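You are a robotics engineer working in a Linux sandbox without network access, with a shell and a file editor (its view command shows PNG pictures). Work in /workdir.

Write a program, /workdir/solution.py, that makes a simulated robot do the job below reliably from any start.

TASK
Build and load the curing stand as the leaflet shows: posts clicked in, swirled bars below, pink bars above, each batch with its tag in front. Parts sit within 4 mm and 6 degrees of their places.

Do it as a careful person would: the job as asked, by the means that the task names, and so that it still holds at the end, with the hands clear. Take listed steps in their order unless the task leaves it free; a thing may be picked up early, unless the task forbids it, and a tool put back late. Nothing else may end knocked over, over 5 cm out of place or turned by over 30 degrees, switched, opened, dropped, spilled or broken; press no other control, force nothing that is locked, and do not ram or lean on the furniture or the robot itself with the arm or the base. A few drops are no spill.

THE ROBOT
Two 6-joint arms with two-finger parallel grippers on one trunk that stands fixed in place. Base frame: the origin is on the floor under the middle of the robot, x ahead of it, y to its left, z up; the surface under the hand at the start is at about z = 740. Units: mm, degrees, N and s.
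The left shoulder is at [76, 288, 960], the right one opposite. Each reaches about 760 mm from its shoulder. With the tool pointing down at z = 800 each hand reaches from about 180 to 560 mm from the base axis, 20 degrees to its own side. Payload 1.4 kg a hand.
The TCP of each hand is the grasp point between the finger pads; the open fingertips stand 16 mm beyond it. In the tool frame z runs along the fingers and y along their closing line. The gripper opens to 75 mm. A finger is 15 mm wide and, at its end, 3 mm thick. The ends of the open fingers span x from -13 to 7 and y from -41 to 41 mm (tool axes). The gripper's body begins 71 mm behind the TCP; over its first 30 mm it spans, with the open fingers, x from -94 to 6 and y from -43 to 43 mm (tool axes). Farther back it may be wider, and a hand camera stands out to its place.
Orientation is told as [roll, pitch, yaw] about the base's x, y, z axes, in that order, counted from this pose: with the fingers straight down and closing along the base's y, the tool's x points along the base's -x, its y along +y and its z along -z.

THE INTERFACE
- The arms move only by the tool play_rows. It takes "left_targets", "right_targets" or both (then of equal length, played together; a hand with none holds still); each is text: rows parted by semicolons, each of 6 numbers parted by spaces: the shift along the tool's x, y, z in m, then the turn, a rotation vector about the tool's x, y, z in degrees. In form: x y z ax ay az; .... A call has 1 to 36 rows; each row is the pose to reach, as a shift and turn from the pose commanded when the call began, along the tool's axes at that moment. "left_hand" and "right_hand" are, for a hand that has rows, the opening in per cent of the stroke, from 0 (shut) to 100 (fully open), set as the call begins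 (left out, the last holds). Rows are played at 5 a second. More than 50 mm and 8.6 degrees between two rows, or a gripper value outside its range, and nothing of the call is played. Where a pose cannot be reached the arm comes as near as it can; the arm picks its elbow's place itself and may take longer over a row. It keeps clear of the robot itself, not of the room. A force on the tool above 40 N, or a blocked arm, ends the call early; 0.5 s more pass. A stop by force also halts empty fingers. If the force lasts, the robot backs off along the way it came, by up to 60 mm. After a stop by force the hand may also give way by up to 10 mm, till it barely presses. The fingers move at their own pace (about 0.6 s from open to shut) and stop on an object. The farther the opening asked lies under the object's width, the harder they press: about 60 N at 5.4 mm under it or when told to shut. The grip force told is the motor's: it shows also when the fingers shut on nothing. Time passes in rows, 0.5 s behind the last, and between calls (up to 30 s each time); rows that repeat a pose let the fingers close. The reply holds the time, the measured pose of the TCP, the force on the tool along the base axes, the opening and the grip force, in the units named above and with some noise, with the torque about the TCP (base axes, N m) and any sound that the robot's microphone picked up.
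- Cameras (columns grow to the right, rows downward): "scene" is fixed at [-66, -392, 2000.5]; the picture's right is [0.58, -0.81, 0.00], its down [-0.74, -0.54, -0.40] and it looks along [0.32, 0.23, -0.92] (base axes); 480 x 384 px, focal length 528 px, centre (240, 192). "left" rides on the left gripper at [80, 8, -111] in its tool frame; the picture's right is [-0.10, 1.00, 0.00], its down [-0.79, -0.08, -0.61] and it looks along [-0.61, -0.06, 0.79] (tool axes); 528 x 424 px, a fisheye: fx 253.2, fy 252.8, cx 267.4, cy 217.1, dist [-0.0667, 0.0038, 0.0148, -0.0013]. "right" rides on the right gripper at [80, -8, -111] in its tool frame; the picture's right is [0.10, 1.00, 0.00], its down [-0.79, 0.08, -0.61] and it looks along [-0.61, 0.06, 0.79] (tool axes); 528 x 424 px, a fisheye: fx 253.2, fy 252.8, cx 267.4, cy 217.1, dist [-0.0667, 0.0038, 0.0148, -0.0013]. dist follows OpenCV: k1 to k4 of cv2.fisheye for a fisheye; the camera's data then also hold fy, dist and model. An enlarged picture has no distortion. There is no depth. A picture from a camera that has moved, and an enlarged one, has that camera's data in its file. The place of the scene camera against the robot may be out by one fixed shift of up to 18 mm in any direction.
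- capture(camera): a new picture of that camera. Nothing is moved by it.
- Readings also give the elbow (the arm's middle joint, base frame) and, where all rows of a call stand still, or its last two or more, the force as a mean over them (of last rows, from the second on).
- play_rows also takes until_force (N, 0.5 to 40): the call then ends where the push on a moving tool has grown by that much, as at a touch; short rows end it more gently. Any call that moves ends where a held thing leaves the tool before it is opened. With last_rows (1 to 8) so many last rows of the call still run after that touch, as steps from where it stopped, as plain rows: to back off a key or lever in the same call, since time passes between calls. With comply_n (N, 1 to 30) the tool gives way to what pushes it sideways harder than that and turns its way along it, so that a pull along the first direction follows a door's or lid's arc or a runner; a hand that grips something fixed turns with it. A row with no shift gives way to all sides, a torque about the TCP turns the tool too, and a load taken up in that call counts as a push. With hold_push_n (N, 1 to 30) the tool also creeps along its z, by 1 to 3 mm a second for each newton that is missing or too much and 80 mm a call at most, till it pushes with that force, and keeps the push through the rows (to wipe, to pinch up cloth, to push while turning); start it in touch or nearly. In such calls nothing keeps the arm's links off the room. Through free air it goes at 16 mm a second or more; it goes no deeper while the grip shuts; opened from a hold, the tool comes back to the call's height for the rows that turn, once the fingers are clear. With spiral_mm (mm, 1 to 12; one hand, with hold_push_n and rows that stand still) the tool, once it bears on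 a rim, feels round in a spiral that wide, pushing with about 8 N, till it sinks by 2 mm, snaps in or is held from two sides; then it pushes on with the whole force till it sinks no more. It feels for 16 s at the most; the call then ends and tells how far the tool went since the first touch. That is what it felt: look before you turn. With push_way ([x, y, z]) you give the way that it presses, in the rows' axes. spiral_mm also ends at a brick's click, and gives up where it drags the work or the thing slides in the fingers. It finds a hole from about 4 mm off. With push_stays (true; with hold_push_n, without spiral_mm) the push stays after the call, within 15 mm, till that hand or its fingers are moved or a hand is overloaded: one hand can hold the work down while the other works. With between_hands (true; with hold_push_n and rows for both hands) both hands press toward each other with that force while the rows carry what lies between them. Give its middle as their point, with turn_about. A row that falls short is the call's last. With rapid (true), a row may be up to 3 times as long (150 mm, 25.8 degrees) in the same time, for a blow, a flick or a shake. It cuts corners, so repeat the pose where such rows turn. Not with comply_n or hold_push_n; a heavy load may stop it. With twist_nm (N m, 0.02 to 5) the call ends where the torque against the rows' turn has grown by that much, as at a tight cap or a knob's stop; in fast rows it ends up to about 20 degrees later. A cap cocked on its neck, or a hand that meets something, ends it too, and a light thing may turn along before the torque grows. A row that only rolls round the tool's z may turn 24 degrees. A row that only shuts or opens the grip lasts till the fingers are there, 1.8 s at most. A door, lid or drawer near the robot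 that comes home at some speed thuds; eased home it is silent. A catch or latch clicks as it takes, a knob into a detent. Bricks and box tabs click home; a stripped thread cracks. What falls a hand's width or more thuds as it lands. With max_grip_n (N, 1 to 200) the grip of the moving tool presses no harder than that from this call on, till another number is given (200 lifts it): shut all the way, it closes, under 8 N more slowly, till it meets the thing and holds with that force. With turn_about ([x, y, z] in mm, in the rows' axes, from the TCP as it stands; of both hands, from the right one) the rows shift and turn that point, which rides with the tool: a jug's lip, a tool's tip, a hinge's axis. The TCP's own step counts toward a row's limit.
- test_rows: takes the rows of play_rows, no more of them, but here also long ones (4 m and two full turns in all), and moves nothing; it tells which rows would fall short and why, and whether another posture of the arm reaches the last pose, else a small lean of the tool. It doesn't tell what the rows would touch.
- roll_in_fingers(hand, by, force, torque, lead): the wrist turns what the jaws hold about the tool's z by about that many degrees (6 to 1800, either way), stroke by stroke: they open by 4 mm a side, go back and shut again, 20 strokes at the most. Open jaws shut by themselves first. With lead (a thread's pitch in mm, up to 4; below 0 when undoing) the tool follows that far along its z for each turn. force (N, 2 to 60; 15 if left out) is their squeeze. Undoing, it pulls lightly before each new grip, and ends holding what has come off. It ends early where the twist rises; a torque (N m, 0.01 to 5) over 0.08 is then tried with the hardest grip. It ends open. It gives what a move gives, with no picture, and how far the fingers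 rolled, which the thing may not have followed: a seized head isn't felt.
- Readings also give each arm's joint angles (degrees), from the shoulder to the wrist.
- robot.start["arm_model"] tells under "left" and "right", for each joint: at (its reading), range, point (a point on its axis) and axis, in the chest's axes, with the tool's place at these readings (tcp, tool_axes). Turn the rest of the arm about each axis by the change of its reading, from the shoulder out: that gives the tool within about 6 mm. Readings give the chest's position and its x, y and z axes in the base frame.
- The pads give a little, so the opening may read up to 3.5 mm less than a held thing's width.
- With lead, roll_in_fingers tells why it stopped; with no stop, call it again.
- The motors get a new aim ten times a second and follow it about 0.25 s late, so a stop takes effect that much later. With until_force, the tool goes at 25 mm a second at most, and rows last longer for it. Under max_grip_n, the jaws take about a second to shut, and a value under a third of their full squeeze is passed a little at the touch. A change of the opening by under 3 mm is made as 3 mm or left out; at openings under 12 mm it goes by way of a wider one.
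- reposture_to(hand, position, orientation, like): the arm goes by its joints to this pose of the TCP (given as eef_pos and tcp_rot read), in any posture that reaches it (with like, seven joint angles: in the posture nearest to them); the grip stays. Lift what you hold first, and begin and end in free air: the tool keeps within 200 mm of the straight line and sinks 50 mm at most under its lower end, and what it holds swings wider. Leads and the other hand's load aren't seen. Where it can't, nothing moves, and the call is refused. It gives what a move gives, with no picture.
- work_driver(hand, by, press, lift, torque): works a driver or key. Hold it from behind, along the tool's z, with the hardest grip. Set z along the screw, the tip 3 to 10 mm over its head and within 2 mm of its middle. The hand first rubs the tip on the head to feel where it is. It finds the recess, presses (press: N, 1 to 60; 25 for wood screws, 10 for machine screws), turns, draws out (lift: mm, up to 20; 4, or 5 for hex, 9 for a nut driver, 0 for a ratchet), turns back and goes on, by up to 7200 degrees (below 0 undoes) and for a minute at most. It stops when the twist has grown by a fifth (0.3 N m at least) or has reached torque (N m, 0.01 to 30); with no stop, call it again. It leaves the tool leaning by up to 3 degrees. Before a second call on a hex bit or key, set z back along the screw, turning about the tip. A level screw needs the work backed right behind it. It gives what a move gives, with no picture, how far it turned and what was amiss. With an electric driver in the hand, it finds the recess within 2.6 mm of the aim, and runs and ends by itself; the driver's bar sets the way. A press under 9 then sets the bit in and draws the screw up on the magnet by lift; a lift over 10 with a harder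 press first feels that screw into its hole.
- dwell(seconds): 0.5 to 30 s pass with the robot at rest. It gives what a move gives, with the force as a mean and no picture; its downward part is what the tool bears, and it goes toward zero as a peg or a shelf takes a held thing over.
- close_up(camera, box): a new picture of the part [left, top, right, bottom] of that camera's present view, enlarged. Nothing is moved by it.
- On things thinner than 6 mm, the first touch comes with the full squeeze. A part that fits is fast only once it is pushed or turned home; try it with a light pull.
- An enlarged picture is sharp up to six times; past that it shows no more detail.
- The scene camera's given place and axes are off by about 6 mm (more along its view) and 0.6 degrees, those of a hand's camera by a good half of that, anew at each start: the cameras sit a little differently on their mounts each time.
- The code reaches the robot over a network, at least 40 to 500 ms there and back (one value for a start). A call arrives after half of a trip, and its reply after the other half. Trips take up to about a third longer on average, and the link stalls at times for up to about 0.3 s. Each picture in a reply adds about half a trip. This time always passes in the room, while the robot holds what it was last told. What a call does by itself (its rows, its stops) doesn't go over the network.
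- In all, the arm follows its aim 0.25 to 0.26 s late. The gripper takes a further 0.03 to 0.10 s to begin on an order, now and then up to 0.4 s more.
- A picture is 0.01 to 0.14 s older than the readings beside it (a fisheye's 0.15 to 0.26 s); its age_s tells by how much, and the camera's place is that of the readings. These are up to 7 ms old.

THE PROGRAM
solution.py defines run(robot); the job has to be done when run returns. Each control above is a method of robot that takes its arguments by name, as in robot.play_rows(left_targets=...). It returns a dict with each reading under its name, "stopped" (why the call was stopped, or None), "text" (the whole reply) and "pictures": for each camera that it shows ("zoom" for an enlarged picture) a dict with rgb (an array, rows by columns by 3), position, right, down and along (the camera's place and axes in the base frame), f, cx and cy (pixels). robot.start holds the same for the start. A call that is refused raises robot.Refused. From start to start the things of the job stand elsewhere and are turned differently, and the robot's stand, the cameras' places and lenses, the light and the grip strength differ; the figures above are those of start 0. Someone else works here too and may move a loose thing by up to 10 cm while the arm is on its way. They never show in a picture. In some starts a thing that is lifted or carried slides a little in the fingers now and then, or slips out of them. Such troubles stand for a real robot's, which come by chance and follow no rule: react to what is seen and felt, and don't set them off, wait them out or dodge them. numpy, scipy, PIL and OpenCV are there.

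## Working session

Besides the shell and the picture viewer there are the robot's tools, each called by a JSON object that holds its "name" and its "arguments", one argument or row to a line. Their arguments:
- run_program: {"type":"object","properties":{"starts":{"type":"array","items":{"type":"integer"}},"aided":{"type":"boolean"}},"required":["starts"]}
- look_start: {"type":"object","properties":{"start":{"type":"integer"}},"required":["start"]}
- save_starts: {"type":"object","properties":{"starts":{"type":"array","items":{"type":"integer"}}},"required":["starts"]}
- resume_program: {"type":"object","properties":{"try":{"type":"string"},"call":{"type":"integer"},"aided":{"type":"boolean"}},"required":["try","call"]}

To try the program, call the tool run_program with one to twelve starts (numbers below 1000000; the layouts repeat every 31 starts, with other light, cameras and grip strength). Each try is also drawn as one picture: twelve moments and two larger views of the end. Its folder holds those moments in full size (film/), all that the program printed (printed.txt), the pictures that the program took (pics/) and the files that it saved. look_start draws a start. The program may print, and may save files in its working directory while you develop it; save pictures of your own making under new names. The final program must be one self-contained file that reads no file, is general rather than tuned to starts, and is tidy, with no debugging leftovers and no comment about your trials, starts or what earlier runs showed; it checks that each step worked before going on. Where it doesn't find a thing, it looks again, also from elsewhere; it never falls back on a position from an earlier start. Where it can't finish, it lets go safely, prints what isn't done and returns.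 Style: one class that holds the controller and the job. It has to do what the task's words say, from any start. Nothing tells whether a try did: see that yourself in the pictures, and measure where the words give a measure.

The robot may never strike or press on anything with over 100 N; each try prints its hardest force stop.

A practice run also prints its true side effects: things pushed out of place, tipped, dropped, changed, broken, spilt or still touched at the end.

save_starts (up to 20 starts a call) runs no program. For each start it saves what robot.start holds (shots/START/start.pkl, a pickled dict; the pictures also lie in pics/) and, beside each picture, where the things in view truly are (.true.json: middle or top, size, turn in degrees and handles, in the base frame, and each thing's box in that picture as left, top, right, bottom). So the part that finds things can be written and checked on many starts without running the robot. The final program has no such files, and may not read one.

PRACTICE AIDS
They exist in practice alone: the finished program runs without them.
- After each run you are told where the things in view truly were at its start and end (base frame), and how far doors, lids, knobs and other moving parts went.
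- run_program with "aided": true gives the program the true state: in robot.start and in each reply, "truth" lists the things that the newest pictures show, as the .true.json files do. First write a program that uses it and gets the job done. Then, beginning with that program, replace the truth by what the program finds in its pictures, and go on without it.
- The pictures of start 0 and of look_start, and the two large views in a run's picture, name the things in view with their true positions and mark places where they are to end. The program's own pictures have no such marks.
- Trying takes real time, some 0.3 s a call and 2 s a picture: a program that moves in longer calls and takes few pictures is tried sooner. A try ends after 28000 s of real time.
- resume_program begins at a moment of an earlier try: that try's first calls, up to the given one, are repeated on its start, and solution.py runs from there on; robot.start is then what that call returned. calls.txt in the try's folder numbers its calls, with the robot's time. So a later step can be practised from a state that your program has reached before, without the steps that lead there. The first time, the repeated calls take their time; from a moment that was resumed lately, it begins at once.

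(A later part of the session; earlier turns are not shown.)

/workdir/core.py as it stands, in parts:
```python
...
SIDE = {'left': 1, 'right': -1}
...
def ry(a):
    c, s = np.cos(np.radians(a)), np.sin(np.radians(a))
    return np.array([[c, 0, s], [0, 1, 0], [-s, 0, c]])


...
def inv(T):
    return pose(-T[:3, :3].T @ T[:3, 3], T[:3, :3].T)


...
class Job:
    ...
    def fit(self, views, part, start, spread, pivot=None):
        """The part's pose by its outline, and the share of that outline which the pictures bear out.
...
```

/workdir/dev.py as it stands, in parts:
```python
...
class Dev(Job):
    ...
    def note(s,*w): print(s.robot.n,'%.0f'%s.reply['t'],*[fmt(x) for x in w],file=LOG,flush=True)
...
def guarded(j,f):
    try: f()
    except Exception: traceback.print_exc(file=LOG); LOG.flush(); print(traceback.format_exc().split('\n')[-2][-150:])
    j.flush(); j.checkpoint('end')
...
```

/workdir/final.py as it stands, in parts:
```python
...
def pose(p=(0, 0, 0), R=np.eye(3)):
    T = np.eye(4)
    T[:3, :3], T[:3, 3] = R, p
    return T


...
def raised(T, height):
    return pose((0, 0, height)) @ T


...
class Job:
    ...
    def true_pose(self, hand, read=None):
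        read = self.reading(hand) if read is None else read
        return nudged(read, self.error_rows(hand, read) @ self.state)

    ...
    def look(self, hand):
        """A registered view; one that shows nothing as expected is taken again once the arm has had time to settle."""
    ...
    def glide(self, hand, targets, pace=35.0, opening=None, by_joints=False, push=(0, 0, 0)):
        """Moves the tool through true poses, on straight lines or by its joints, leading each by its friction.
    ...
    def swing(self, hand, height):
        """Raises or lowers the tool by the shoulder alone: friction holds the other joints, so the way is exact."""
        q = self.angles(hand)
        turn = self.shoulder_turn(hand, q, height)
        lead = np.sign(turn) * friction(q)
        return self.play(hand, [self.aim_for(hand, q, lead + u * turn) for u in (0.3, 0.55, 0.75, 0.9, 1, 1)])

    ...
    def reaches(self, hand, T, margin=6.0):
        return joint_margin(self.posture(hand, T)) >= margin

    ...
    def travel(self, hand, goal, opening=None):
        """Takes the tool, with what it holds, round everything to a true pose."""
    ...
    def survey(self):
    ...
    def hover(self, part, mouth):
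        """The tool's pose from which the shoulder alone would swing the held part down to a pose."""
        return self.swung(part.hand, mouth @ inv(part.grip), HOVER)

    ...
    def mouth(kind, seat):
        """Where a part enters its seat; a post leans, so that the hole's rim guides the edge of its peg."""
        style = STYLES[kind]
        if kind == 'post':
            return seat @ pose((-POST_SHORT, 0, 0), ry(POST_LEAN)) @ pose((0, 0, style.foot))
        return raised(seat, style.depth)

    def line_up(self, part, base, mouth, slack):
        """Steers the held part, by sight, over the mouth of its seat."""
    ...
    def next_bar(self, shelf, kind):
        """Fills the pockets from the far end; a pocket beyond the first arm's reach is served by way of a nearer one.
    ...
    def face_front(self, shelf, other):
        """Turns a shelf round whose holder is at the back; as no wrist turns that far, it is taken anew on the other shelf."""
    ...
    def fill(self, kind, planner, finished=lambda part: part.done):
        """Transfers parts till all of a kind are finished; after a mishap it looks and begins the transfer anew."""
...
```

```bash
cd /workdir && grep " foot " runs/0[5-7]*_start*/log.txt | awk '{ if ($5>3.5 || $5<-3.5) print }' | while read l; do f=${l%%:*}; n=$(echo ${l#*:} | cut -d' ' -f1); echo "$l"; awk -v a=$n '$1>a && ($3=="in" || $3=="result")' $f | awk '{print} $3=="result"{exit}' | cut -c1-110 | (head -2; echo ..) ; ls $(dirname $f) | grep -c pkl; done 2>&1 | head -80
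```

```text
runs/051_start136/log.txt:68 144 foot 0.12 -4.85
81 165 in [-0.39 -0.70 -4.7 -0.53 0.86 -0.02] seen [-0.23 -0.28 -4.5 -0.50 0.76 0.02] [-1.90 -0.40 1.30]
86 172 result swirled bar [-1.57 -0.47 -0.32 -0.03 -1.59 -0.02] 0.93
..
235
runs/051_start157/log.txt:63 156 foot 1.25 6.79
73 176 in [-0.31 0.40 -7.7 0.66 0.86 0.13] seen [-0.67 -0.33 -6.6 0.58 0.76 0.04] [-3.5 4.1 0.00]
78 184 result swirled bar [-1.40 0.18 -0.19 -0.08 -0.16 0.12] 0.89
..
246
runs/051_start162/log.txt:76 160 foot 1.67 -4.20
91 184 in [1.61 0.37 -0.91 0.19 -0.11 0.19] seen [2.16 0.06 0.01 0.20 -0.26 0.10] [-4.7 -3.6 5.1]
93 187 in [1.66 0.65 -0.88 0.18 -0.08 0.16] seen [2.33 0.05 -0.01 0.15 -0.25 0.07] [-4.2 -2.50 4.3]
..
233
runs/058_start170/log.txt:109 213 foot 1.70 -3.52
128 241 in [-1.00 0.32 -5.5 -0.36 0.81 0.62] seen [-0.41 0.15 -5.0 -0.29 0.79 0.54] [-5.1 -2.50 0.80]
133 248 result swirled bar [-0.57 0.77 -0.04 -0.11 -0.45 -0.03] 0.95
..
86
runs/066_start201/log.txt:96 187 foot 1.91 -4.44
115 216 in [-0.69 0.19 -4.9 -0.05 0.73 0.08] seen [-0.22 -0.06 -3.9 -0.03 0.57 0.01] [-2.10 -2.20 2.60]
120 222 result swirled bar [-0.80 -0.68 0.00 0.07 -0.33 0.19] 0.86
..
1311
runs/067_start201/log.txt:35 92 foot -2.51 -3.71
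51 115 in [-1.65 -0.12 -5.9 -0.51 0.68 0.24] seen [-0.77 0.16 -5.1 -0.48 0.54 0.24] [-6.1 -1.30 1.10]
56 121 result swirled bar [0.64 1.31 0.22 -0.22 -0.39 -0.23] 0.99
..
247
runs/067_start201/log.txt:100 192 foot 2.50 -3.63
114 214 in [2.45 1.25 -0.20 0.26 0.09 -0.17] seen [2.85 1.50 0.78 0.29 -0.04 -0.19] [-3.8 -1.60 3.3]
116 217 in [2.65 1.21 -0.31 0.29 0.08 -0.20] seen [3.0 1.50 0.74 0.33 -0.07 -0.22] [-6.5 -3.9 3.6]
..
247
runs/067_start217/log.txt:57 130 foot 0.86 -3.93
69 150 in [-1.41 -1.15 -5.2 -0.02 0.57 0.05] seen [-1.12 -0.76 -4.6 0.03 0.47 0.03] [-3.4 -1.00 -0.20]
74 157 result swirled bar [-1.11 -0.72 -0.27 -0.08 -1.22 -0.05] 0.92
..
212
runs/067_start232/log.txt:96 200 foot -2.08 -5.43
117 233 in [1.44 0.89 -0.34 -0.07 0.26 -0.16] seen [1.97 0.93 1.04 -0.07 0.12 -0.19] [-4.7 -2.90 3.4]
119 235 in [2.09 0.51 -0.38 -0.05 0.32 -0.16] seen [2.13 0.97 0.95 -0.06 0.18 -0.10] [-5.2 -1.80 2.70]
..
272
runs/067_start263/log.txt:103 212 foot 1.07 -3.58
115 234 in [0.92 1.17 -1.10 -0.56 0.04 0.28] seen [1.31 1.31 -0.12 -0.49 -0.01 0.30] [-1.00 0.20 3.0]
117 236 in [-0.28 1.05 -3.7 -0.62 0.38 0.38] seen [0.27 0.79 -2.68 -0.56 0.33 0.34] [-2.50 -1.90 1.60]
..
239
runs/076_start2/log.txt:210 478 foot -1.96 -3.83
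229 510 in [1.39 2.05 0.16 0.10 0.22 -0.57] seen [1.66 2.11 1.80 0.19 0.16 -0.57] [-6.2 -10.1 2.50]
237 519 in [3.5 1.48 -0.04 -0.60 -0.52 -0.21] seen [3.9 1.71 1.44 -0.50 -0.57 -0.26] [-6.6 -10.7 2.90]
..
474
runs/076_start7/log.txt:68 141 foot 1.29 -3.75
83 164 in [1.59 0.94 -0.96 0.53 0.27 -0.07] seen [1.85 1.00 0.11 0.59 0.15 -0.10] [-3.4 -1.50 4.3]
85 166 in [1.76 0.73 -1.05 0.54 0.27 -0.18] seen [1.99 1.02 0.09 0.58 0.12 -0.12] [-3.9 -1.50 5.3]
..
139
runs/079_start258/log.txt:33 94 foot -3.56 -5.94
49 119 in [0.29 0.83 -2.65 0.23 0.42 -0.10] seen [0.79 0.83 -1.91 0.26 0.26 -0.14] [-4.8 -1.60 2.10]
51 121 in [0.27 1.10 -2.76 0.27 0.49 -0.20] seen [0.87 0.88 -1.99 0.30 0.34 -0.23] [-3.2 -0.20 3.1]
..
65
```

```bash
cd /workdir && cat parts/e_job.py | sed -n 60,186p; cat bench.py | head -60
```

```text
    def views_round(self, hand, place, distance):
        """Views toward a place and round it, from farther off or leaning where there is no room or reach above it."""
        bearing = np.degrees(np.arctan2(*(place - shoulder(hand))[1::-1]))
        for x, y, turn in ((0, 0, 0), (0, 70, -45), (0, -70, 45), (70, 0, 0), (-70, 0, 0)):
            tools = (pose(place + (x, y, 0), tool_turn(bearing + turn, tilt)) @ pose((0, 0, -distance - more))
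                     for more, tilt in product((0, 40, 80), (0, -10, 10, -20, 20, 30, 40, 50)))
            tool = next((T for T in tools if self.reaches(hand, T)
                         and self.clearance(hand, T, hand_points(75), self.obstacles()) > 18), None)
            if tool is not None:
                self.travel(hand, tool, None if self.held(hand) else 75)
                yield self.look(hand)

    def refind_mark(self, mark, hand):
        """Looks for a shelf or the rack that has been moved or has fallen."""
        others = [other.T[:3, 3] for other in self.marks if other is not mark]
        levels = [TABLE + (RACK[2] if mark is self.rack else 0)]
        if mark is self.green and mark.T[2, 3] > TABLE + POST_BODY:
            levels.append(TABLE + SHELF_TOP + POST_BODY)
        for view in self.views_round(hand, mark.T[:3, 3], 235):
            so_far = view.support.get(mark.kind, 0)
            if so_far < 0.92:
                starts = [pose((*mark.T[:2, 3], z), rz(heading(mark.T))) for z in levels]
                trials = [T for start in starts
                          for T in self.search([view], mark.kind, start, (200, 140), np.arange(-45, 46, 3), 14)]
                fits = [(*self.fit([view], mark, T, [4, 4, 3, 1.5, 1.5, 1.5]), T[2, 3]) for T in trials
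                        if np.linalg.norm(others - T[:3, 3], axis=1).min() > 70]
                T, support, z = max(fits, key=lambda fit: fit[1] * len(self.showing(view, mark, fit[0])) ** 0.5,
                                    default=(None, 0, 0))
                self.note('refind', mark.kind, support, None if T is None else offset(mark.T, T))
                if support > max(so_far + 0.07, 0.5):
                    mark.T = pose((*T[:2, 3], z), rz(heading(T)))
                    self.doubt(mark, 50 * LYING, afresh=True)
                    self.carry_along()
                    self.register(view, {mark.kind: T})
            if view.support.get(mark.kind, 0) >= 0.75:
                return
        raise Trouble('the %s was not found again' % mark.kind)

    def refind_part(self, part, hand):
        """Looks for a part that has been moved or has fallen: where it was, on the table, on the shelves and propped up."""
        if part.base is self.rack and len(part.failed) < 2:
            return self.refind_mark(self.rack, hand)
        last, views, name, loose, propped = part.T, [], plain(part.kind), (2.5, 2.5, 4, 6, 4, 2.5), (4, 4, 5, 10, 10, 4)
        homes = [(part.base, part.seat)] if part.base else [part.origin]
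        if name in TAGS and part.kind == name and self.task.part is part:
            homes.append((self.task.base, self.task.seat))
        part.T = part.stripes = None
        kinds = [posture + name for posture in POSTURES if posture + name in BOXES and name != 'post']
        grounds = [(kind, self.table, TABLE, (2.5, 2.5, 0.01, 0.01, 1, 2.5)) for kind in kinds]
        if name in SOAPS:
            grounds += [(kind, shelf, shelf.T[2, 3] + z, loose)
                        for shelf in (self.bottom, self.green) for kind, z in zip(kinds, (12, SHELF_TOP))]
            grounds += [(kind, self.table, TABLE + 9, propped) for kind in kinds]
        if name in TAGS:
            tops = [TABLE + 2 * RACK[2]] + [shelf.T[2, 3] + POCKET_FLOOR + 2 * BAR[2] for shelf in (self.bottom, self.green)]
            grounds += [(name, self.rack, tops[0], loose)] + [(kinds[1], self.table, z, propped) for z in tops]
        for view in self.views_round(hand, np.r_[last[:2, 3], TABLE + part.style.foot], 160):
            views.append(view)
            if len(views) < 3:
                continue
            found = []
            for (home, seat), z in product(homes, (0, 6)):
                T, support = self.fit(views, part, raised(home.T @ seat, z), loose)
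                support -= 0.1 * (name in TAGS and self.looks_like(views, part.kind, T) != name)
                found.append((support * (name == 'post' or sunk(part.kind, T) < 4), part.kind, home, T))
            for wanted, base, z, spread in grounds:
                if max(item[0] for item in found) < 0.9:
                    start = pose((*last[:2, 3], z + STYLES[wanted].foot), rz(heading(last)))
                    found += [(support - 0.06 * (z > TABLE), kind, base, T)
                              for support, kind, T in self.candidates(views, wanted, start, (150, 150), spread)
                              if kind == wanted and (base is self.table or over_shelf(base.T, T))]
            support, kind, base, T = max(found, key=lambda item: item[0])
            self.note('refound', kind, support, T[:3, 3], heading(T), [(f[1], round(float(f[0]), 2)) for f in found])
            if support > (0.83 if name in TAGS else PROOF[name] + 0.05):
                self.rename(part, kind)
                reverse = part.style is FLAT_TAG_STYLE and self.print_side(views, T) < 0
                return self.set_at(part, base, T @ pose(R=rz(180 * reverse)))
        if name not in SOAPS:
            raise Trouble('the %s was not found again' % name)
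        self.survey_bars(name, 'left' if name == BATCH['left'] else 'right')

    @staticmethod
    def rename(part, kind):
        if kind != part.kind:
            part.kind, part.style, part.failed = kind, STYLES[kind], []

    def of_kind(self, kind):
        return [part for part in self.parts if part.kind == kind and part.T is not None]

    @staticmethod
    def set_in(part, base, seat):
        part.T, part.base, part.seat = base.T @ seat, base, seat

    def set_at(self, part, base, T):
        self.set_in(part, base, inv(base.T) @ T)

    def survey(self):
        backward, rack_views = 0, []
        self.rest()
        for hand in ('left', 'right'):
            backward += self.survey_shelves(hand)
            rack_views.append(self.survey_rack(hand))
            if hand == 'left':
                self.pin_table()
                for y in RACK_POSTS:
                    self.set_in(self.new_part('post'), self.rack, pose((0, y, RACK[2] - 2)))
            for _ in POCKETS:
                self.new_part(BATCH[hand])
            self.survey_bars(BATCH[hand], hand)
        seats = [pose((0, y, 15)) for y in RACK_TAGS]
        face = lattice((-1.5, -20, 0), (-1.5, 20, 16), 4)
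        seats.sort(key=lambda seat: np.median(self.colours(rack_views, self.rack.T @ seat, face) @ PINK[:3]))
        for kind, seat in zip(TAGS, seats):
            self.set_in(self.new_part(kind), self.rack, seat)
        self.note('holder', backward)
        for shelf, vote in zip((self.bottom, self.green), backward):
            shelf.T = shelf.T @ pose(R=rz(180 * (vote > 0.3)))
        self.fence()

    def fence(self):
        """Keeps the hands off the leaflet, which leans back behind all the parts, and off the next workplace."""
        foot = max(self.rack.T[0, 3] + 50, *(part.T[0, 3] + 15 for part in self.parts))
        leaflet = pose((foot, self.bottom.T[1, 3], TABLE), ry(30)), np.array([((0, -300, 40), (60, 300, 330))], float)
        next_door = pose(self.bottom.T[:3, 3]), np.array([((-260, -700, 0), (200, -415, 70))], float)
        self.keep_out[:0] = [leaflet, next_door]

"""practice only: lets tags fall"""
import sys; sys.path.insert(0,'/workdir')
from dev import *
class Bench(Dev):
    drop=None
    def play(s,hand,aims,opening=None,**k):
        part=s.held(hand); aims=list(aims)
        if s.drop is not None and part and 'tag' in part.kind and len(aims)>18 and s.drop[0]==part.kind:
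            d=s.drop[1]; s.drop=None; n=int(d) if d>=1 else int(d*len(aims))
            super().play(hand,aims[:n]); s.note('DROP',part.kind,n,len(aims),(s.true_pose(hand)@part.grip)[:3,3])
            super().play(hand,aims[n:n+3],part.style.width+10); s.set_fingers(hand,0); aims=aims[n+3:] or aims[-1:]
        return super().play(hand,aims,opening,**k)
    def when(s):
        if not hasattr(s,'rng'): s.rng=np.random.default_rng(int(abs(s.robot.start['left_eef_pos'][0]*1000+s.robot.start['pictures']['left']['rgb'].sum()))%2**31)
        return 5 if s.rng.random()<0.6 else s.rng.uniform(0.25,0.9)
```

```bash
cd /workdir && awk '$1>=96 && $1<190 && ($3=="in"||$3=="result"||$3=="seen")' runs/067_start232/log.txt | cut -c1-110 | head -14; cat > solution.py <<'EOF'
import sys; sys.path.insert(0,'/workdir')
from dev import *
class B(Dev):
    def put(s,part,base,seat):
        if not hasattr(s,'rng'): s.rng=np.random.default_rng(int(s.robot.start['pictures']['left']['rgb'].sum())%2**31)
        dx=s.rng.choice([0,-5.5,5.5,-8,8,-5,5]); hand=part.hand
        s.note('BENCH',part.number,dx,seat[:3,3])
        if dx==0: return super().put(part,base,seat)
        seat=pose((dx,0,0))@seat; mouth=s.mouth(part.kind,seat)
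        s.travel(hand,raised(s.hover(part,base.T@mouth),6))
        s.line_up(part,base,mouth,part.style.slack)
        s.swing(hand,-11)
        s.glide(hand,[raised(base.T@seat,4)@inv(part.grip)],6)
    def check_seat(s,view,part):
        hand=view.hand; T=s.true_pose(hand); s.note('SEAT',part.number,0)
        for dy in (45,80):
            goal=pose((0,dy*SIDE[hand],10))@T
            if s.reaches(hand,goal,2):
                s.travel(hand,goal); s.look(hand); s.note('SEAT',part.number,dy)
def run(robot):
    j=B(robot)
    def go():
        j.survey(); b=j.bottom
        j.face_front(b,j.green); j.face_front(j.green,b)
        j.fill('swirled bar', lambda: j.next_bar(b,'swirled bar'))
    guarded(j,go)
EOF
cp solution.py bench_perch.py
```

```text
117 233 in [1.44 0.89 -0.34 -0.07 0.26 -0.16] seen [1.97 0.93 1.04 -0.07 0.12 -0.19] [-4.7 -2.90 3.4]
119 235 in [2.09 0.51 -0.38 -0.05 0.32 -0.16] seen [2.13 0.97 0.95 -0.06 0.18 -0.10] [-5.2 -1.80 2.70]
126 243 in [2.98 1.86 -1.57 -0.12 0.08 0.09] seen [3.9 0.91 -0.47 -0.07 -0.07 0.01] [-3.3 -2.40 2.70]
128 245 in [3.0 1.65 -1.74 -0.19 0.14 0.10] seen [3.7 0.81 -0.62 -0.16 0.00 0.01] [-1.30 -1.80 3.2]
139 258 in [0.82 0.30 -0.13 0.35 0.05 -0.10] seen [1.14 0.72 1.29 0.36 -0.14 -0.13] [-5.7 -2.60 4.4]
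141 261 in [0.95 0.63 -0.37 0.29 0.21 -0.05] seen [1.33 0.81 1.13 0.31 0.01 -0.07] [-6.0 -4.0 4.0]
149 270 in [1.50 0.95 -0.26 -0.27 0.25 1.28] seen [2.02 1.38 1.02 -0.22 0.12 1.31] [-4.0 -1.70 3.9]
151 272 in [1.32 1.51 -0.26 -0.32 0.31 1.41] seen [2.11 1.45 1.01 -0.27 0.17 1.35] [-3.8 -2.50 3.8]
160 283 in [2.41 -0.06 -0.21 0.29 0.05 -1.04] seen [2.51 0.92 1.25 0.29 -0.02 -0.98] [-3.9 -2.00 4.0]
162 285 in [2.46 0.69 -0.13 0.29 0.06 -0.88] seen [2.62 1.00 1.23 0.30 -0.01 -0.90] [-4.1 -3.6 3.8]
171 296 in [3.9 -1.21 -5.5 -0.57 0.20 0.02] seen [4.1 -0.66 -4.5 -0.52 0.20 0.07] [-2.70 -2.40 1.80]
173 298 seen [3.8 -0.56 1.37 -0.04 -0.44 -0.06]
176 302 result swirled bar [-1.32 -0.81 -1.48 -0.44 -2.37 -1.43] 0.89
```

{"name": "run_program", "arguments": {
  "starts": [258,249,250,251,253,254,255,259]
}}

```text
start 258: the program ran to its end; ended at 405 s after 217 calls; force stops 0; side effects: none; picture: runs/080_start258/film.png
truly, at the start (base frame, mm): bottom slatted shelf middle [409.0, -64.0, 748.0], turned -91.0 degrees; green-ended shelf middle [257.0, -63.0, 748.0], turned -90.0 degrees; swirled soap bar middle [215.0, 218.0, 770.0], turned -94.0 degrees; swirled soap bar middle [272.0, 199.0, 770.0], turned -86.0 degrees; swirled soap bar middle [322.0, 215.0, 770.0], turned -94.0 degrees; swirled soap bar middle [398.0, 168.0, 770.0], turned -97.0 degrees; swirled soap bar middle [454.0, 184.0, 770.0], turned -86.0 degrees; swirled soap bar middle [522.0, 218.0, 770.0], turned -103.0 degrees; batch tag middle [527.0, 63.0, 764.0], turned -87.0 degrees; rose clay soap bar middle [204.0, -304.0, 770.0], turned -80.0 degrees; rose clay soap bar middle [282.0, -354.0, 770.0], turned -93.0 degrees; rose clay soap bar middle [335.0, -329.0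, 770.0], turned -93.0 degrees; rose clay soap bar middle [399.0, -309.0, 770.0], turned -98.0 degrees; rose clay soap bar middle [462.0, -358.0, 770.0], turned -93.0 degrees; rose clay soap bar middle [568.0, -310.0, 770.0], turned -91.0 degrees; batch tag middle [541.0, -207.0, 764.0], turned -87.0 degrees
truly, at the end (base frame, mm): bottom slatted shelf middle [409.0, -64.0, 748.0], turned -91.0 degrees; green-ended shelf middle [257.0, -63.0, 748.0], turned -90.0 degrees; swirled soap bar middle [407.0, -184.0, 783.0], turned 179.0 degrees; swirled soap bar middle [417.0, -135.0, 778.0], turned 180.0 degrees; swirled soap bar middle [421.0, -88.0, 782.0], turned -1.0 degrees; swirled soap bar middle [414.0, -41.0, 782.0], turned 180.0 degrees; swirled soap bar middle [415.0, 7.0, 782.0], turned -1.0 degrees; swirled soap bar middle [423.0, 56.0, 782.0], turned 179.0 degrees; batch tag middle [527.0, 63.0, 764.0], turned -87.0 degrees; rose clay soap bar middle [204.0, -304.0, 770.0], turned -80.0 degrees; rose clay soap bar middle [282.0, -354.0, 770.0], turned -93.0 degrees; rose clay soap bar middle [335.0, -329.0, 770.0], turned -93.0 degrees; rose clay soap bar middle [399.0, -309.0, 770.0], turned -98.0 degrees; rose clay soap bar middle [462.0, -358.0, 770.0], turned -93.0 degrees; rose clay soap bar middle [568.0, -310.0, 770.0], turned -91.0 degrees; batch tag middle [541.0, -207.0, 764.0], turned -87.0 degrees

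start 249: the program ran to its end; ended at 463 s after 214 calls; force stops 0; side effects: none; picture: runs/080_start249/film.png
truly, at the start (base frame, mm): bottom slatted shelf middle [462.0, 35.0, 748.0], turned -91.0 degrees; green-ended shelf middle [297.0, 43.0, 748.0], turned -89.0 degrees; swirled soap bar middle [253.0, 281.0, 770.0], turned -87.0 degrees; swirled soap bar middle [304.0, 302.0, 770.0], turned -84.0 degrees; swirled soap bar middle [357.0, 305.0, 770.0], turned -94.0 degrees; swirled soap bar middle [441.0, 302.0, 770.0], turned -87.0 degrees; swirled soap bar middle [513.0, 286.0, 770.0], turned -93.0 degrees; swirled soap bar middle [575.0, 265.0, 770.0], turned -69.0 degrees; batch tag middle [580.0, 168.0, 764.0], turned -89.0 degrees; rose clay soap bar middle [254.0, -215.0, 770.0], turned -79.0 degrees; rose clay soap bar middle [320.0, -257.0, 770.0], turned -110.0 degrees; rose clay soap bar middle [379.0, -214.0, 770.0], turned -92.0 degrees; rose clay soap bar middle [435.0, -237.0, 770.0], turned -80.0 degrees; rose clay soap bar middle [511.0, -218.0, 770.0], turned -85.0 degrees; rose clay soap bar middle [585.0, -241.0, 770.0], turned -98.0 degrees; batch tag middle [585.0, -102.0, 764.0], turned -89.0 degrees
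truly, at the end (base frame, mm): bottom slatted shelf middle [463.0, 34.0, 748.0], turned -91.0 degrees; green-ended shelf middle [297.0, 43.0, 748.0], turned -89.0 degrees; swirled soap bar middle [473.0, -86.0, 782.0], turned -1.0 degrees; swirled soap bar middle [477.0, -38.0, 783.0], turned -1.0 degrees; swirled soap bar middle [478.0, 10.0, 783.0], turned -1.0 degrees; swirled soap bar middle [479.0, 57.0, 783.0], turned -1.0 degrees; swirled soap bar middle [476.0, 106.0, 782.0], turned -1.0 degrees; swirled soap bar middle [476.0, 154.0, 782.0], turned -1.0 degrees; batch tag middle [580.0, 168.0, 764.0], turned -89.0 degrees; rose clay soap bar middle [254.0, -215.0, 770.0], turned -79.0 degrees; rose clay soap bar middle [320.0, -257.0, 770.0], turned -110.0 degrees; rose clay soap bar middle [379.0, -214.0, 770.0], turned -92.0 degrees; rose clay soap bar middle [435.0, -237.0, 770.0], turned -80.0 degrees; rose clay soap bar middle [511.0, -218.0, 770.0], turned -85.0 degrees; rose clay soap bar middle [585.0, -241.0, 770.0], turned -98.0 degrees; batch tag middle [585.0, -102.0, 764.0], turned -89.0 degrees

start 250: the program ran to its end; ended at 503 s after 237 calls; force stops 0; side effects: none; picture: runs/080_start250/film.png
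truly, at the start (base frame, mm): bottom slatted shelf middle [415.0, -20.0, 748.0], turned -90.0 degrees; green-ended shelf middle [267.0, -7.0, 748.0], turned -90.0 degrees; swirled soap bar middle [199.0, 224.0, 770.0], turned -78.0 degrees; swirled soap bar middle [279.0, 245.0, 770.0], turned -85.0 degrees; swirled soap bar middle [339.0, 235.0, 770.0], turned -92.0 degrees; swirled soap bar middle [395.0, 262.0, 770.0], turned -81.0 degrees; swirled soap bar middle [450.0, 240.0, 770.0], turned -95.0 degrees; swirled soap bar middle [562.0, 241.0, 770.0], turned -77.0 degrees; batch tag middle [525.0, 100.0, 764.0], turned -87.0 degrees; rose clay soap bar middle [200.0, -275.0, 770.0], turned -95.0 degrees; rose clay soap bar middle [278.0, -254.0, 770.0], turned -85.0 degrees; rose clay soap bar middle [338.0, -300.0, 770.0], turned -92.0 degrees; rose clay soap bar middle [397.0, -304.0, 770.0], turned -86.0 degrees; rose clay soap bar middle [450.0, -297.0, 770.0], turned -86.0 degrees; rose clay soap bar middle [519.0, -272.0, 770.0], turned -93.0 degrees; batch tag middle [537.0, -170.0, 764.0], turned -87.0 degrees
truly, at the end (base frame, mm): bottom slatted shelf middle [414.0, -20.0, 748.0], turned -90.0 degrees; green-ended shelf middle [267.0, -7.0, 748.0], turned -90.0 degrees; swirled soap bar middle [426.0, 100.0, 782.0], turned 0.0 degrees; swirled soap bar middle [421.0, -140.0, 778.0], turned -180.0 degrees; swirled soap bar middle [427.0, -92.0, 782.0], turned 1.0 degrees; swirled soap bar middle [434.0, -45.0, 783.0], turned -1.0 degrees; swirled soap bar middle [426.0, 4.0, 782.0], turned 180.0 degrees; swirled soap bar middle [429.0, 51.0, 783.0], turned 0.0 degrees; batch tag middle [525.0, 100.0, 764.0], turned -87.0 degrees; rose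 clay soap bar middle [200.0, -275.0, 770.0], turned -95.0 degrees; rose clay soap bar middle [278.0, -254.0, 770.0], turned -85.0 degrees; rose clay soap bar middle [338.0, -300.0, 770.0], turned -92.0 degrees; rose clay soap bar middle [397.0, -304.0, 770.0], turned -86.0 degrees; rose clay soap bar middle [450.0, -297.0, 770.0], turned -86.0 degrees; rose clay soap bar middle [519.0, -272.0, 770.0], turned -93.0 degrees; batch tag middle [537.0, -170.0, 764.0], turned -87.0 degrees

start 251: the program ran to its end; ended at 419 s after 228 calls; force stops 0; side effects: none; picture: runs/080_start251/film.png
truly, at the start (base frame, mm): bottom slatted shelf middle [472.0, -29.0, 748.0], turned -88.0 degrees; green-ended shelf middle [302.0, -31.0, 748.0], turned -93.0 degrees; swirled soap bar middle [266.0, 224.0, 770.0], turned -100.0 degrees; swirled soap bar middle [328.0, 269.0, 770.0], turned -96.0 degrees; swirled soap bar middle [382.0, 224.0, 770.0], turned -97.0 degrees; swirled soap bar middle [439.0, 209.0, 770.0], turned -95.0 degrees; swirled soap bar middle [510.0, 244.0, 770.0], turned -95.0 degrees; swirled soap bar middle [581.0, 239.0, 770.0], turned -73.0 degrees; batch tag middle [601.0, 110.0, 764.0], turned -90.0 degrees; rose clay soap bar middle [263.0, -299.0, 770.0], turned -95.0 degrees; rose clay soap bar middle [329.0, -301.0, 770.0], turned -87.0 degrees; rose clay soap bar middle [384.0, -318.0, 770.0], turned -91.0 degrees; rose clay soap bar middle [430.0, -266.0, 770.0], turned -89.0 degrees; rose clay soap bar middle [481.0, -302.0, 770.0], turned -94.0 degrees; rose clay soap bar middle [553.0, -279.0, 770.0], turned -106.0 degrees; batch tag middle [603.0, -160.0, 764.0], turned -90.0 degrees
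truly, at the end (base frame, mm): bottom slatted shelf middle [473.0, -29.0, 748.0], turned -88.0 degrees; green-ended shelf middle [302.0, -31.0, 748.0], turned -93.0 degrees; swirled soap bar middle [494.0, -147.0, 783.0], turned -178.0 degrees; swirled soap bar middle [478.0, -100.0, 782.0], turned -177.0 degrees; swirled soap bar middle [485.0, -54.0, 782.0], turned 2.0 degrees; swirled soap bar middle [484.0, -4.0, 782.0], turned -177.0 degrees; swirled soap bar middle [474.0, 44.0, 782.0], turned -179.0 degrees; swirled soap bar middle [480.0, 91.0, 782.0], turned 2.0 degrees; batch tag middle [601.0, 110.0, 764.0], turned -90.0 degrees; rose clay soap bar middle [263.0, -299.0, 770.0], turned -95.0 degrees; rose clay soap bar middle [329.0, -301.0, 770.0], turned -87.0 degrees; rose clay soap bar middle [384.0, -318.0, 770.0], turned -91.0 degrees; rose clay soap bar middle [430.0, -266.0, 770.0], turned -89.0 degrees; rose clay soap bar middle [481.0, -302.0, 770.0], turned -94.0 degrees; rose clay soap bar middle [553.0, -279.0, 770.0], turned -106.0 degrees; batch tag middle [603.0, -160.0, 764.0], turned -90.0 degrees

start 253: the program ran to its end; ended at 415 s after 219 calls; force stops 0; side effects: none; picture: runs/080_start253/film.png
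truly, at the start (base frame, mm): bottom slatted shelf middle [415.0, -75.0, 748.0], turned -88.0 degrees; green-ended shelf middle [241.0, -55.0, 748.0], turned -90.0 degrees; swirled soap bar middle [206.0, 214.0, 770.0], turned -107.0 degrees; swirled soap bar middle [270.0, 175.0, 770.0], turned -88.0 degrees; swirled soap bar middle [327.0, 211.0, 770.0], turned -77.0 degrees; swirled soap bar middle [390.0, 211.0, 770.0], turned -93.0 degrees; swirled soap bar middle [458.0, 203.0, 770.0], turned -84.0 degrees; swirled soap bar middle [540.0, 148.0, 770.0], turned -85.0 degrees; batch tag middle [531.0, 52.0, 764.0], turned -89.0 degrees; rose clay soap bar middle [206.0, -312.0, 770.0], turned -98.0 degrees; rose clay soap bar middle [257.0, -355.0, 770.0], turned -91.0 degrees; rose clay soap bar middle [323.0, -336.0, 770.0], turned -80.0 degrees; rose clay soap bar middle [404.0, -325.0, 770.0], turned -94.0 degrees; rose clay soap bar middle [461.0, -348.0, 770.0], turned -85.0 degrees; rose clay soap bar middle [594.0, -321.0, 770.0], turned -102.0 degrees; batch tag middle [534.0, -218.0, 764.0], turned -89.0 degrees
truly, at the end (base frame, mm): bottom slatted shelf middle [415.0, -75.0, 748.0], turned -88.0 degrees; green-ended shelf middle [241.0, -55.0, 748.0], turned -90.0 degrees; swirled soap bar middle [429.0, -99.0, 782.0], turned 3.0 degrees; swirled soap bar middle [422.0, -194.0, 783.0], turned -177.0 degrees; swirled soap bar middle [435.0, -145.0, 783.0], turned -178.0 degrees; swirled soap bar middle [420.0, -51.0, 782.0], turned 3.0 degrees; swirled soap bar middle [416.0, -4.0, 782.0], turned 2.0 degrees; swirled soap bar middle [412.0, 45.0, 783.0], turned 2.0 degrees; batch tag middle [531.0, 52.0, 764.0], turned -89.0 degrees; rose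 clay soap bar middle [206.0, -312.0, 770.0], turned -98.0 degrees; rose clay soap bar middle [257.0, -355.0, 770.0], turned -91.0 degrees; rose clay soap bar middle [323.0, -336.0, 770.0], turned -80.0 degrees; rose clay soap bar middle [404.0, -325.0, 770.0], turned -94.0 degrees; rose clay soap bar middle [461.0, -348.0, 770.0], turned -85.0 degrees; rose clay soap bar middle [594.0, -321.0, 770.0], turned -102.0 degrees; batch tag middle [534.0, -218.0, 764.0], turned -89.0 degrees

start 254: the program ran to its end; ended at 440 s after 211 calls; force stops 0; side effects: none; picture: runs/080_start254/film.png
truly, at the start (base frame, mm): bottom slatted shelf middle [444.0, 89.0, 748.0], turned -86.0 degrees; green-ended shelf middle [252.0, 69.0, 748.0], turned -95.0 degrees; swirled soap bar middle [214.0, 338.0, 770.0], turned -87.0 degrees; swirled soap bar middle [275.0, 323.0, 770.0], turned -74.0 degrees; swirled soap bar middle [334.0, 328.0, 770.0], turned -85.0 degrees; swirled soap bar middle [392.0, 320.0, 770.0], turned -89.0 degrees; swirled soap bar middle [457.0, 353.0, 770.0], turned -102.0 degrees; swirled soap bar middle [566.0, 310.0, 770.0], turned -98.0 degrees; batch tag middle [562.0, 179.0, 764.0], turned -89.0 degrees; rose clay soap bar middle [193.0, -220.0, 770.0], turned -76.0 degrees; rose clay soap bar middle [258.0, -175.0, 770.0], turned -93.0 degrees; rose clay soap bar middle [336.0, -174.0, 770.0], turned -85.0 degrees; rose clay soap bar middle [393.0, -205.0, 770.0], turned -91.0 degrees; rose clay soap bar middle [453.0, -186.0, 770.0], turned -107.0 degrees; rose clay soap bar middle [525.0, -188.0, 770.0], turned -87.0 degrees; batch tag middle [568.0, -91.0, 764.0], turned -89.0 degrees
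truly, at the end (base frame, mm): bottom slatted shelf middle [444.0, 89.0, 748.0], turned -86.0 degrees; green-ended shelf middle [252.0, 69.0, 748.0], turned -95.0 degrees; swirled soap bar middle [458.0, -29.0, 778.0], turned -176.0 degrees; swirled soap bar middle [450.0, 17.0, 783.0], turned 3.0 degrees; swirled soap bar middle [450.0, 65.0, 782.0], turned 4.0 degrees; swirled soap bar middle [451.0, 112.0, 778.0], turned 3.0 degrees; swirled soap bar middle [442.0, 160.0, 783.0], turned -177.0 degrees; swirled soap bar middle [448.0, 209.0, 782.0], turned 3.0 degrees; batch tag middle [562.0, 179.0, 764.0], turned -89.0 degrees; rose clay soap bar middle [193.0, -220.0, 770.0], turned -76.0 degrees; rose clay soap bar middle [258.0, -175.0, 770.0], turned -93.0 degrees; rose clay soap bar middle [336.0, -174.0, 770.0], turned -85.0 degrees; rose clay soap bar middle [393.0, -205.0, 770.0], turned -91.0 degrees; rose clay soap bar middle [453.0, -186.0, 770.0], turned -107.0 degrees; rose clay soap bar middle [525.0, -188.0, 770.0], turned -87.0 degrees; batch tag middle [568.0, -91.0, 764.0], turned -89.0 degrees

start 255: the program ran to its end; ended at 375 s after 197 calls; force stops 0; side effects: none; picture: runs/080_start255/film.png
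truly, at the start (base frame, mm): bottom slatted shelf middle [413.0, -81.0, 748.0], turned -94.0 degrees; green-ended shelf middle [240.0, -80.0, 748.0], turned -88.0 degrees; swirled soap bar middle [211.0, 163.0, 770.0], turned -90.0 degrees; swirled soap bar middle [262.0, 151.0, 770.0], turned -94.0 degrees; swirled soap bar middle [343.0, 186.0, 770.0], turned -91.0 degrees; swirled soap bar middle [391.0, 204.0, 770.0], turned -94.0 degrees; swirled soap bar middle [446.0, 172.0, 770.0], turned -79.0 degrees; swirled soap bar middle [526.0, 193.0, 770.0], turned -77.0 degrees; batch tag middle [547.0, 79.0, 764.0], turned -94.0 degrees; rose clay soap bar middle [209.0, -362.0, 770.0], turned -104.0 degrees; rose clay soap bar middle [267.0, -352.0, 770.0], turned -95.0 degrees; rose clay soap bar middle [314.0, -323.0, 770.0], turned -90.0 degrees; rose clay soap bar middle [370.0, -334.0, 770.0], turned -88.0 degrees; rose clay soap bar middle [447.0, -346.0, 770.0], turned -92.0 degrees; rose clay soap bar middle [519.0, -315.0, 770.0], turned -112.0 degrees; batch tag middle [529.0, -190.0, 764.0], turned -94.0 degrees
truly, at the end (base frame, mm): bottom slatted shelf middle [413.0, -81.0, 748.0], turned -94.0 degrees; green-ended shelf middle [240.0, -80.0, 748.0], turned -88.0 degrees; swirled soap bar middle [428.0, -58.0, 782.0], turned -3.0 degrees; swirled soap bar middle [416.0, -200.0, 782.0], turned 177.0 degrees; swirled soap bar middle [424.0, -153.0, 783.0], turned 177.0 degrees; swirled soap bar middle [416.0, -106.0, 782.0], turned -4.0 degrees; swirled soap bar middle [431.0, -10.0, 782.0], turned -4.0 degrees; swirled soap bar middle [426.0, 39.0, 778.0], turned -4.0 degrees; batch tag middle [547.0, 79.0, 764.0], turned -94.0 degrees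; rose clay soap bar middle [209.0, -362.0, 770.0], turned -104.0 degrees; rose clay soap bar middle [267.0, -352.0, 770.0], turned -95.0 degrees; rose clay soap bar middle [314.0, -323.0, 770.0], turned -90.0 degrees; rose clay soap bar middle [370.0, -334.0, 770.0], turned -88.0 degrees; rose clay soap bar middle [447.0, -346.0, 770.0], turned -92.0 degrees; rose clay soap bar middle [519.0, -315.0, 770.0], turned -112.0 degrees; batch tag middle [529.0, -190.0, 764.0], turned -94.0 degrees

start 259: the program ran to its end; ended at 527 s after 244 calls; force stops 0; side effects: none; picture: runs/080_start259/film.png
truly, at the start (base frame, mm): bottom slatted shelf middle [414.0, 30.0, 748.0], turned -90.0 degrees; green-ended shelf middle [242.0, 31.0, 748.0], turned -88.0 degrees; swirled soap bar middle [189.0, 266.0, 770.0], turned -85.0 degrees; swirled soap bar middle [243.0, 294.0, 770.0], turned -96.0 degrees; swirled soap bar middle [303.0, 302.0, 770.0], turned -97.0 degrees; swirled soap bar middle [382.0, 265.0, 770.0], turned -85.0 degrees; swirled soap bar middle [455.0, 264.0, 770.0], turned -83.0 degrees; swirled soap bar middle [542.0, 291.0, 770.0], turned -87.0 degrees; batch tag middle [544.0, 158.0, 764.0], turned -95.0 degrees; rose clay soap bar middle [196.0, -242.0, 770.0], turned -87.0 degrees; rose clay soap bar middle [260.0, -211.0, 770.0], turned -81.0 degrees; rose clay soap bar middle [332.0, -244.0, 770.0], turned -104.0 degrees; rose clay soap bar middle [399.0, -247.0, 770.0], turned -88.0 degrees; rose clay soap bar middle [458.0, -231.0, 770.0], turned -95.0 degrees; rose clay soap bar middle [535.0, -220.0, 770.0], turned -107.0 degrees; batch tag middle [522.0, -111.0, 764.0], turned -95.0 degrees
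truly, at the end (base frame, mm): bottom slatted shelf middle [414.0, 30.0, 748.0], turned -90.0 degrees; green-ended shelf middle [242.0, 31.0, 748.0], turned -88.0 degrees; swirled soap bar middle [428.0, 151.0, 782.0], turned 180.0 degrees; swirled soap bar middle [416.0, -89.0, 783.0], turned 0.0 degrees; swirled soap bar middle [418.0, -41.0, 782.0], turned 180.0 degrees; swirled soap bar middle [428.0, 5.0, 782.0], turned -1.0 degrees; swirled soap bar middle [421.0, 54.0, 778.0], turned -1.0 degrees; swirled soap bar middle [427.0, 102.0, 782.0], turned 0.0 degrees; batch tag middle [544.0, 158.0, 764.0], turned -95.0 degrees; rose clay soap bar middle [196.0, -242.0, 770.0], turned -87.0 degrees; rose clay soap bar middle [260.0, -211.0, 770.0], turned -81.0 degrees; rose clay soap bar middle [332.0, -244.0, 770.0], turned -104.0 degrees; rose clay soap bar middle [399.0, -247.0, 770.0], turned -88.0 degrees; rose clay soap bar middle [458.0, -231.0, 770.0], turned -95.0 degrees; rose clay soap bar middle [535.0, -220.0, 770.0], turned -107.0 degrees; batch tag middle [522.0, -111.0, 764.0], turned -95.0 degrees
```

```bash
cd /workdir && cat > tperch.py <<'EOF'
import sys,pickle,glob,re,os,numpy as np
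sys.path.insert(0,'/workdir')
np.set_printoptions(precision=2,suppress=True,linewidth=220)
from core import *
SEATED={258:[-135],250:[-140],254:[-29,112],255:[39],259:[54]}
def load(f):
    rec,snap=pickle.load(open(f,'rb')); v=Bag(**rec); v.image=v.image.astype(np.float32)
    j=Job.__new__(Job); vars(j).update(snap); return j,v
def samples():
    for R in sorted(glob.glob('runs/080_*')):
        st=int(R.split('start')[1]); cur=None
        for l in open(R+'/log.txt'):
            w=l.split()
            if len(w)>2 and w[2]=='BENCH':
                if cur and cur['v']: yield cur
                cur=dict(R=R,st=st,n=int(w[3]),dx=float(w[4]),v={})
            if len(w)>2 and w[2]=='SEAT': cur['v'][int(w[4])]=R+'/v%04d.pkl'%int(w[0])
        if cur and cur['v']: yield cur
def perches(T):
    return [T@pose((s*x,0,4.3),ry(-s*7)) for s in (1,-1) for x in (2,7)]
if __name__=='__main__':
  for c in samples():
    vs={}
    for dy,f in c['v'].items():
        j,vs[dy]=load(f)
        if dy==0: j0=j
    p=j.parts[c['n']]; p0=j0.parts[c['n']]
    seated=any(abs(p.T[1,3]-y)<20 for y in SEATED.get(c['st'],[]))
    out='%d %2d dx%+5.1f %s '%(c['st'],c['n'],c['dx'],'SEAT' if seated else 'perc')
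    try: j0.check_seat(vs[0],p0); out+='old:ok  '
    except Trouble as t: out+='old:BAD ' if 'badly' in str(t) else 'old:MISS'
    for dys in ((0,),(45,),(80,),(0,45),(0,80)):
        if all(d in vs for d in dys):
            jj,pp=(j0,j0.parts[c['n']]) if dys==(0,) else (j,p)
            if dys==(0,): pp.T=pp.base.T@p.seat
            V=[vs[d] for d in dys]
            a=jj.fit(V,pp,pp.T,(1.3,1,0.3,0.3,0.3,1))[1]
            b=[jj.fit(V,pp,T,(1.5,1,0.3,0.5,0.5,1))[1] for T in perches(pp.T)]
            out+=' | %.2f %+.2f %d'%(a,max(b)-a,np.argmax(b))
        else: out+=' |             '
    print(out,flush=True)
EOF
time python3 tperch.py
```

```text
249  9 dx +5.0 perc old:ok   | 0.75 +0.17 1 | 0.71 +0.22 1 | 0.57 +0.40 1 | 0.64 +0.29 1 | 0.59 +0.35 1
249  8 dx +8.0 perc old:ok   | 0.74 +0.19 1 | 0.72 +0.15 0 | 0.60 +0.30 0 | 0.73 +0.17 0 | 0.68 +0.21 0
249 12 dx +8.0 perc old:ok   | 0.70 +0.17 1 | 0.73 +0.20 1 | 0.62 +0.31 1 | 0.61 +0.30 1 | 0.52 +0.38 1
249 11 dx +8.0 perc old:ok   | 0.73 +0.18 1 | 0.72 +0.19 0 | 0.68 +0.26 1 | 0.66 +0.24 0 | 0.59 +0.32 1
249 10 dx +5.5 perc old:ok   | 0.78 +0.16 0 | 0.77 +0.21 1 | 0.75 +0.20 0 | 0.75 +0.21 0 | 0.65 +0.30 1
249  7 dx +5.0 perc old:ok   | 0.82 +0.14 0 | 0.80 +0.15 0 | 0.74 +0.22 1 | 0.76 +0.18 0 | 0.66 +0.29 0
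250  8 dx +0.0 SEAT old:ok   | 0.97 -0.15 2 | 0.95 -0.19 3 | 0.87 -0.18 2 | 0.96 -0.20 2 | 0.91 -0.20 2
250 11 dx +5.5 perc old:BAD  | 0.65 +0.26 1 | 0.63 +0.26 1 | 0.67 +0.26 1 | 0.62 +0.27 0 | 0.53 +0.38 1
250  9 dx +8.0 perc old:ok   | 0.66 +0.26 1 | 0.73 +0.19 1 | 0.67 +0.25 0 | 0.68 +0.25 1 | 0.61 +0.31 1
250  7 dx +5.5 perc old:ok   | 0.78 +0.19 1 | 0.77 +0.20 0 | 0.83 +0.15 0 | 0.75 +0.22 1 | 0.75 +0.23 1
250 10 dx +8.0 perc old:ok   | 0.79 +0.17 1 | 0.81 +0.17 0 | 0.72 +0.26 1 | 0.75 +0.23 0 | 0.73 +0.24 0
250 12 dx +5.5 perc old:ok   | 0.88 +0.10 1 | 0.90 +0.05 0 | 0.84 +0.15 1 | 0.83 +0.13 0 | 0.73 +0.25 1
251 10 dx +8.0 perc old:ok   | 0.68 +0.12 1 | 0.69 +0.22 1 | 0.63 +0.27 1 | 0.67 +0.20 1 | 0.65 +0.22 1
251 12 dx -5.5 perc old:BAD  | 0.63 +0.29 3 | 0.60 +0.32 3 | 0.60 +0.31 3 | 0.57 +0.34 2 | 0.59 +0.32 2
251  9 dx +5.0 perc old:ok   | 0.62 +0.24 1 | 0.60 +0.31 1 | 0.56 +0.34 1 | 0.54 +0.35 0 | 0.50 +0.39 0
251  8 dx +5.5 perc old:BAD  | 0.69 +0.28 0 | 0.75 +0.19 1 | 0.68 +0.27 1 | 0.69 +0.26 1 | 0.58 +0.39 1
251 11 dx -5.5 perc old:ok   | 0.89 +0.01 3 | 0.86 +0.06 3 | 0.83 +0.10 3 | 0.78 +0.15 2 | 0.82 +0.09 2
251  7 dx +5.0 perc old:ok   | 0.80 +0.18 0 | 0.67 +0.27 0 | 0.58 +0.38 0 | 0.65 +0.29 0 | 0.68 +0.28 0
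253  7 dx -8.0 perc old:ok   | 0.77 +0.22 3 | 0.68 +0.27 3 | 0.72 +0.24 3 | 0.75 +0.22 3 | 0.74 +0.23 2
253 12 dx +8.0 perc old:ok   | 0.66 +0.27 1 | 0.60 +0.37 1 | 0.63 +0.27 1 | 0.59 +0.36 1 | 0.53 +0.38 1
253 10 dx +5.0 perc old:ok   | 0.85 +0.10 1 | 0.79 +0.16 1 | 0.69 +0.27 1 | 0.72 +0.23 1 | 0.66 +0.30 1
253 11 dx -5.0 perc old:BAD  | 0.72 +0.12 2 | 0.80 +0.13 3 | 0.76 +0.13 3 | 0.65 +0.23 3 | 0.69 +0.19 3
253  9 dx -5.0 perc old:ok   | 0.87 +0.06 3 | 0.83 +0.12 3 | 0.86 +0.13 2 | 0.83 +0.12 3 | 0.76 +0.20 3
253  8 dx -8.0 perc old:BAD  | 0.80 +0.15 2 | 0.82 +0.13 2 | 0.68 +0.23 2 | 0.81 +0.15 2 | 0.76 +0.17 3
254  8 dx +0.0 SEAT old:ok   | 0.90 -0.11 3 | 0.92 -0.08 2 | 0.94 -0.27 3 | 0.91 -0.17 3 | 0.92 -0.24 2
254  9 dx -8.0 perc old:ok   | 0.80 +0.09 2 | 0.74 +0.18 2 | 0.80 +0.14 2 | 0.64 +0.25 3 | 0.72 +0.19 3
254  7 dx -5.0 perc old:ok   | 0.78 +0.11 3 | 0.82 +0.13 2 | 0.78 +0.10 2 | 0.66 +0.26 3 | 0.65 +0.23 3
254 11 dx +0.0 SEAT old:ok   | 0.89 -0.13 1 | 0.83 +0.02 0 | 0.86 -0.12 1 | 0.85 -0.15 1 | 0.85 -0.25 2
254 10 dx -8.0 perc old:ok   | 0.86 -0.08 0 | 0.76 +0.13 3 | 0.77 +0.14 2 | 0.78 +0.10 3 | 0.77 +0.11 2
254 12 dx +5.0 perc old:ok   | 0.85 +0.13 1 | 0.76 +0.18 0 | 0.72 +0.25 0 | 0.73 +0.23 0 | 0.67 +0.30 1
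255 11 dx +5.5 perc old:BAD  | 0.76 +0.21 1 | 0.79 +0.16 0 | 0.75 +0.19 1 | 0.79 +0.17 1 | 0.77 +0.18 1
255 10 dx +5.5 perc old:ok   | 0.73 +0.24 1 | 0.71 +0.21 1 | 0.67 +0.26 1 | 0.61 +0.34 1 | 0.59 +0.33 1
255  8 dx -5.0 perc old:BAD  | 0.69 +0.16 2 | 0.74 +0.17 3 | 0.59 +0.26 3 | 0.63 +0.25 2 | 0.64 +0.22 2
255  7 dx +8.0 perc old:ok   | 0.82 +0.14 1 | 0.79 +0.17 0 | 0.70 +0.27 0 | 0.67 +0.28 1 | 0.64 +0.32 1
255  9 dx +8.0 perc old:ok   | 0.76 +0.17 0 | 0.76 +0.19 1 | 0.72 +0.23 0 | 0.71 +0.24 1 | 0.65 +0.30 1
255 12 dx +0.0 SEAT old:ok   | 0.97 -0.17 0 | 0.94 -0.07 2 | 0.94 -0.21 3 | 0.96 -0.23 1 | 0.97 -0.25 3
258 10 dx -8.0 perc old:ok   | 0.88 +0.08 3 | 0.66 +0.26 3 | 0.72 +0.21 3 | 0.81 +0.14 3 | 0.76 +0.17 3
258  7 dx +0.0 SEAT old:ok   | 0.95 -0.09 2 | 0.96 -0.14 3 | 0.95 -0.14 3 | 0.95 -0.15 2 | 0.95 -0.16 3
258 12 dx +5.5 perc old:ok   | 0.67 +0.20 0 | 0.70 +0.19 0 | 0.64 +0.25 1 | 0.55 +0.32 1 | 0.54 +0.33 0
258 11 dx -5.0 perc old:ok   | 0.81 +0.07 2 | 0.82 +0.13 3 | 0.78 +0.19 3 | 0.66 +0.26 3 | 0.72 +0.21 3
258  8 dx -5.0 perc old:ok   | 0.88 +0.02 2 | 0.83 +0.10 3 | 0.84 +0.11 2 | 0.82 +0.10 2 | 0.74 +0.19 3
258  9 dx +5.0 perc old:ok   | 0.88 +0.02 1 | 0.71 +0.18 1 | 0.86 +0.07 0 | 0.80 +0.10 1 | 0.76 +0.16 1
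259  8 dx -8.0 perc old:ok   | 0.77 +0.10 2 | 0.78 +0.08 3 | 0.85 +0.05 3 | 0.73 +0.16 3 | 0.79 +0.09 3
259 10 dx -5.5 perc old:ok   | 0.75 +0.17 2 | 0.87 +0.08 2 | 0.82 +0.12 3 | 0.68 +0.25 2 | 0.67 +0.25 3
259 12 dx +8.0 perc old:ok   | 0.76 +0.13 0 | 0.81 +0.14 0 | 0.68 +0.27 0 | 0.71 +0.20 1 | 0.63 +0.28 0
259  9 dx +0.0 SEAT old:ok   | 0.93 -0.21 3 | 0.96 -0.14 0 | 0.96 -0.18 3 | 0.95 -0.26 1 | 0.95 -0.29 3
259 11 dx +5.5 perc old:ok   | 0.82 +0.15 0 | 0.74 +0.20 1 | 0.72 +0.25 0 | 0.75 +0.20 1 | 0.66 +0.31 1
259  7 dx +8.0 perc old:ok   | 0.83 +0.06 1 | 0.64 +0.23 0 | 0.61 +0.28 1 | 0.69 +0.20 1 | 0.67 +0.22 1
real	0m40.286s
user	1m18.671s
sys	0m0.462s
```

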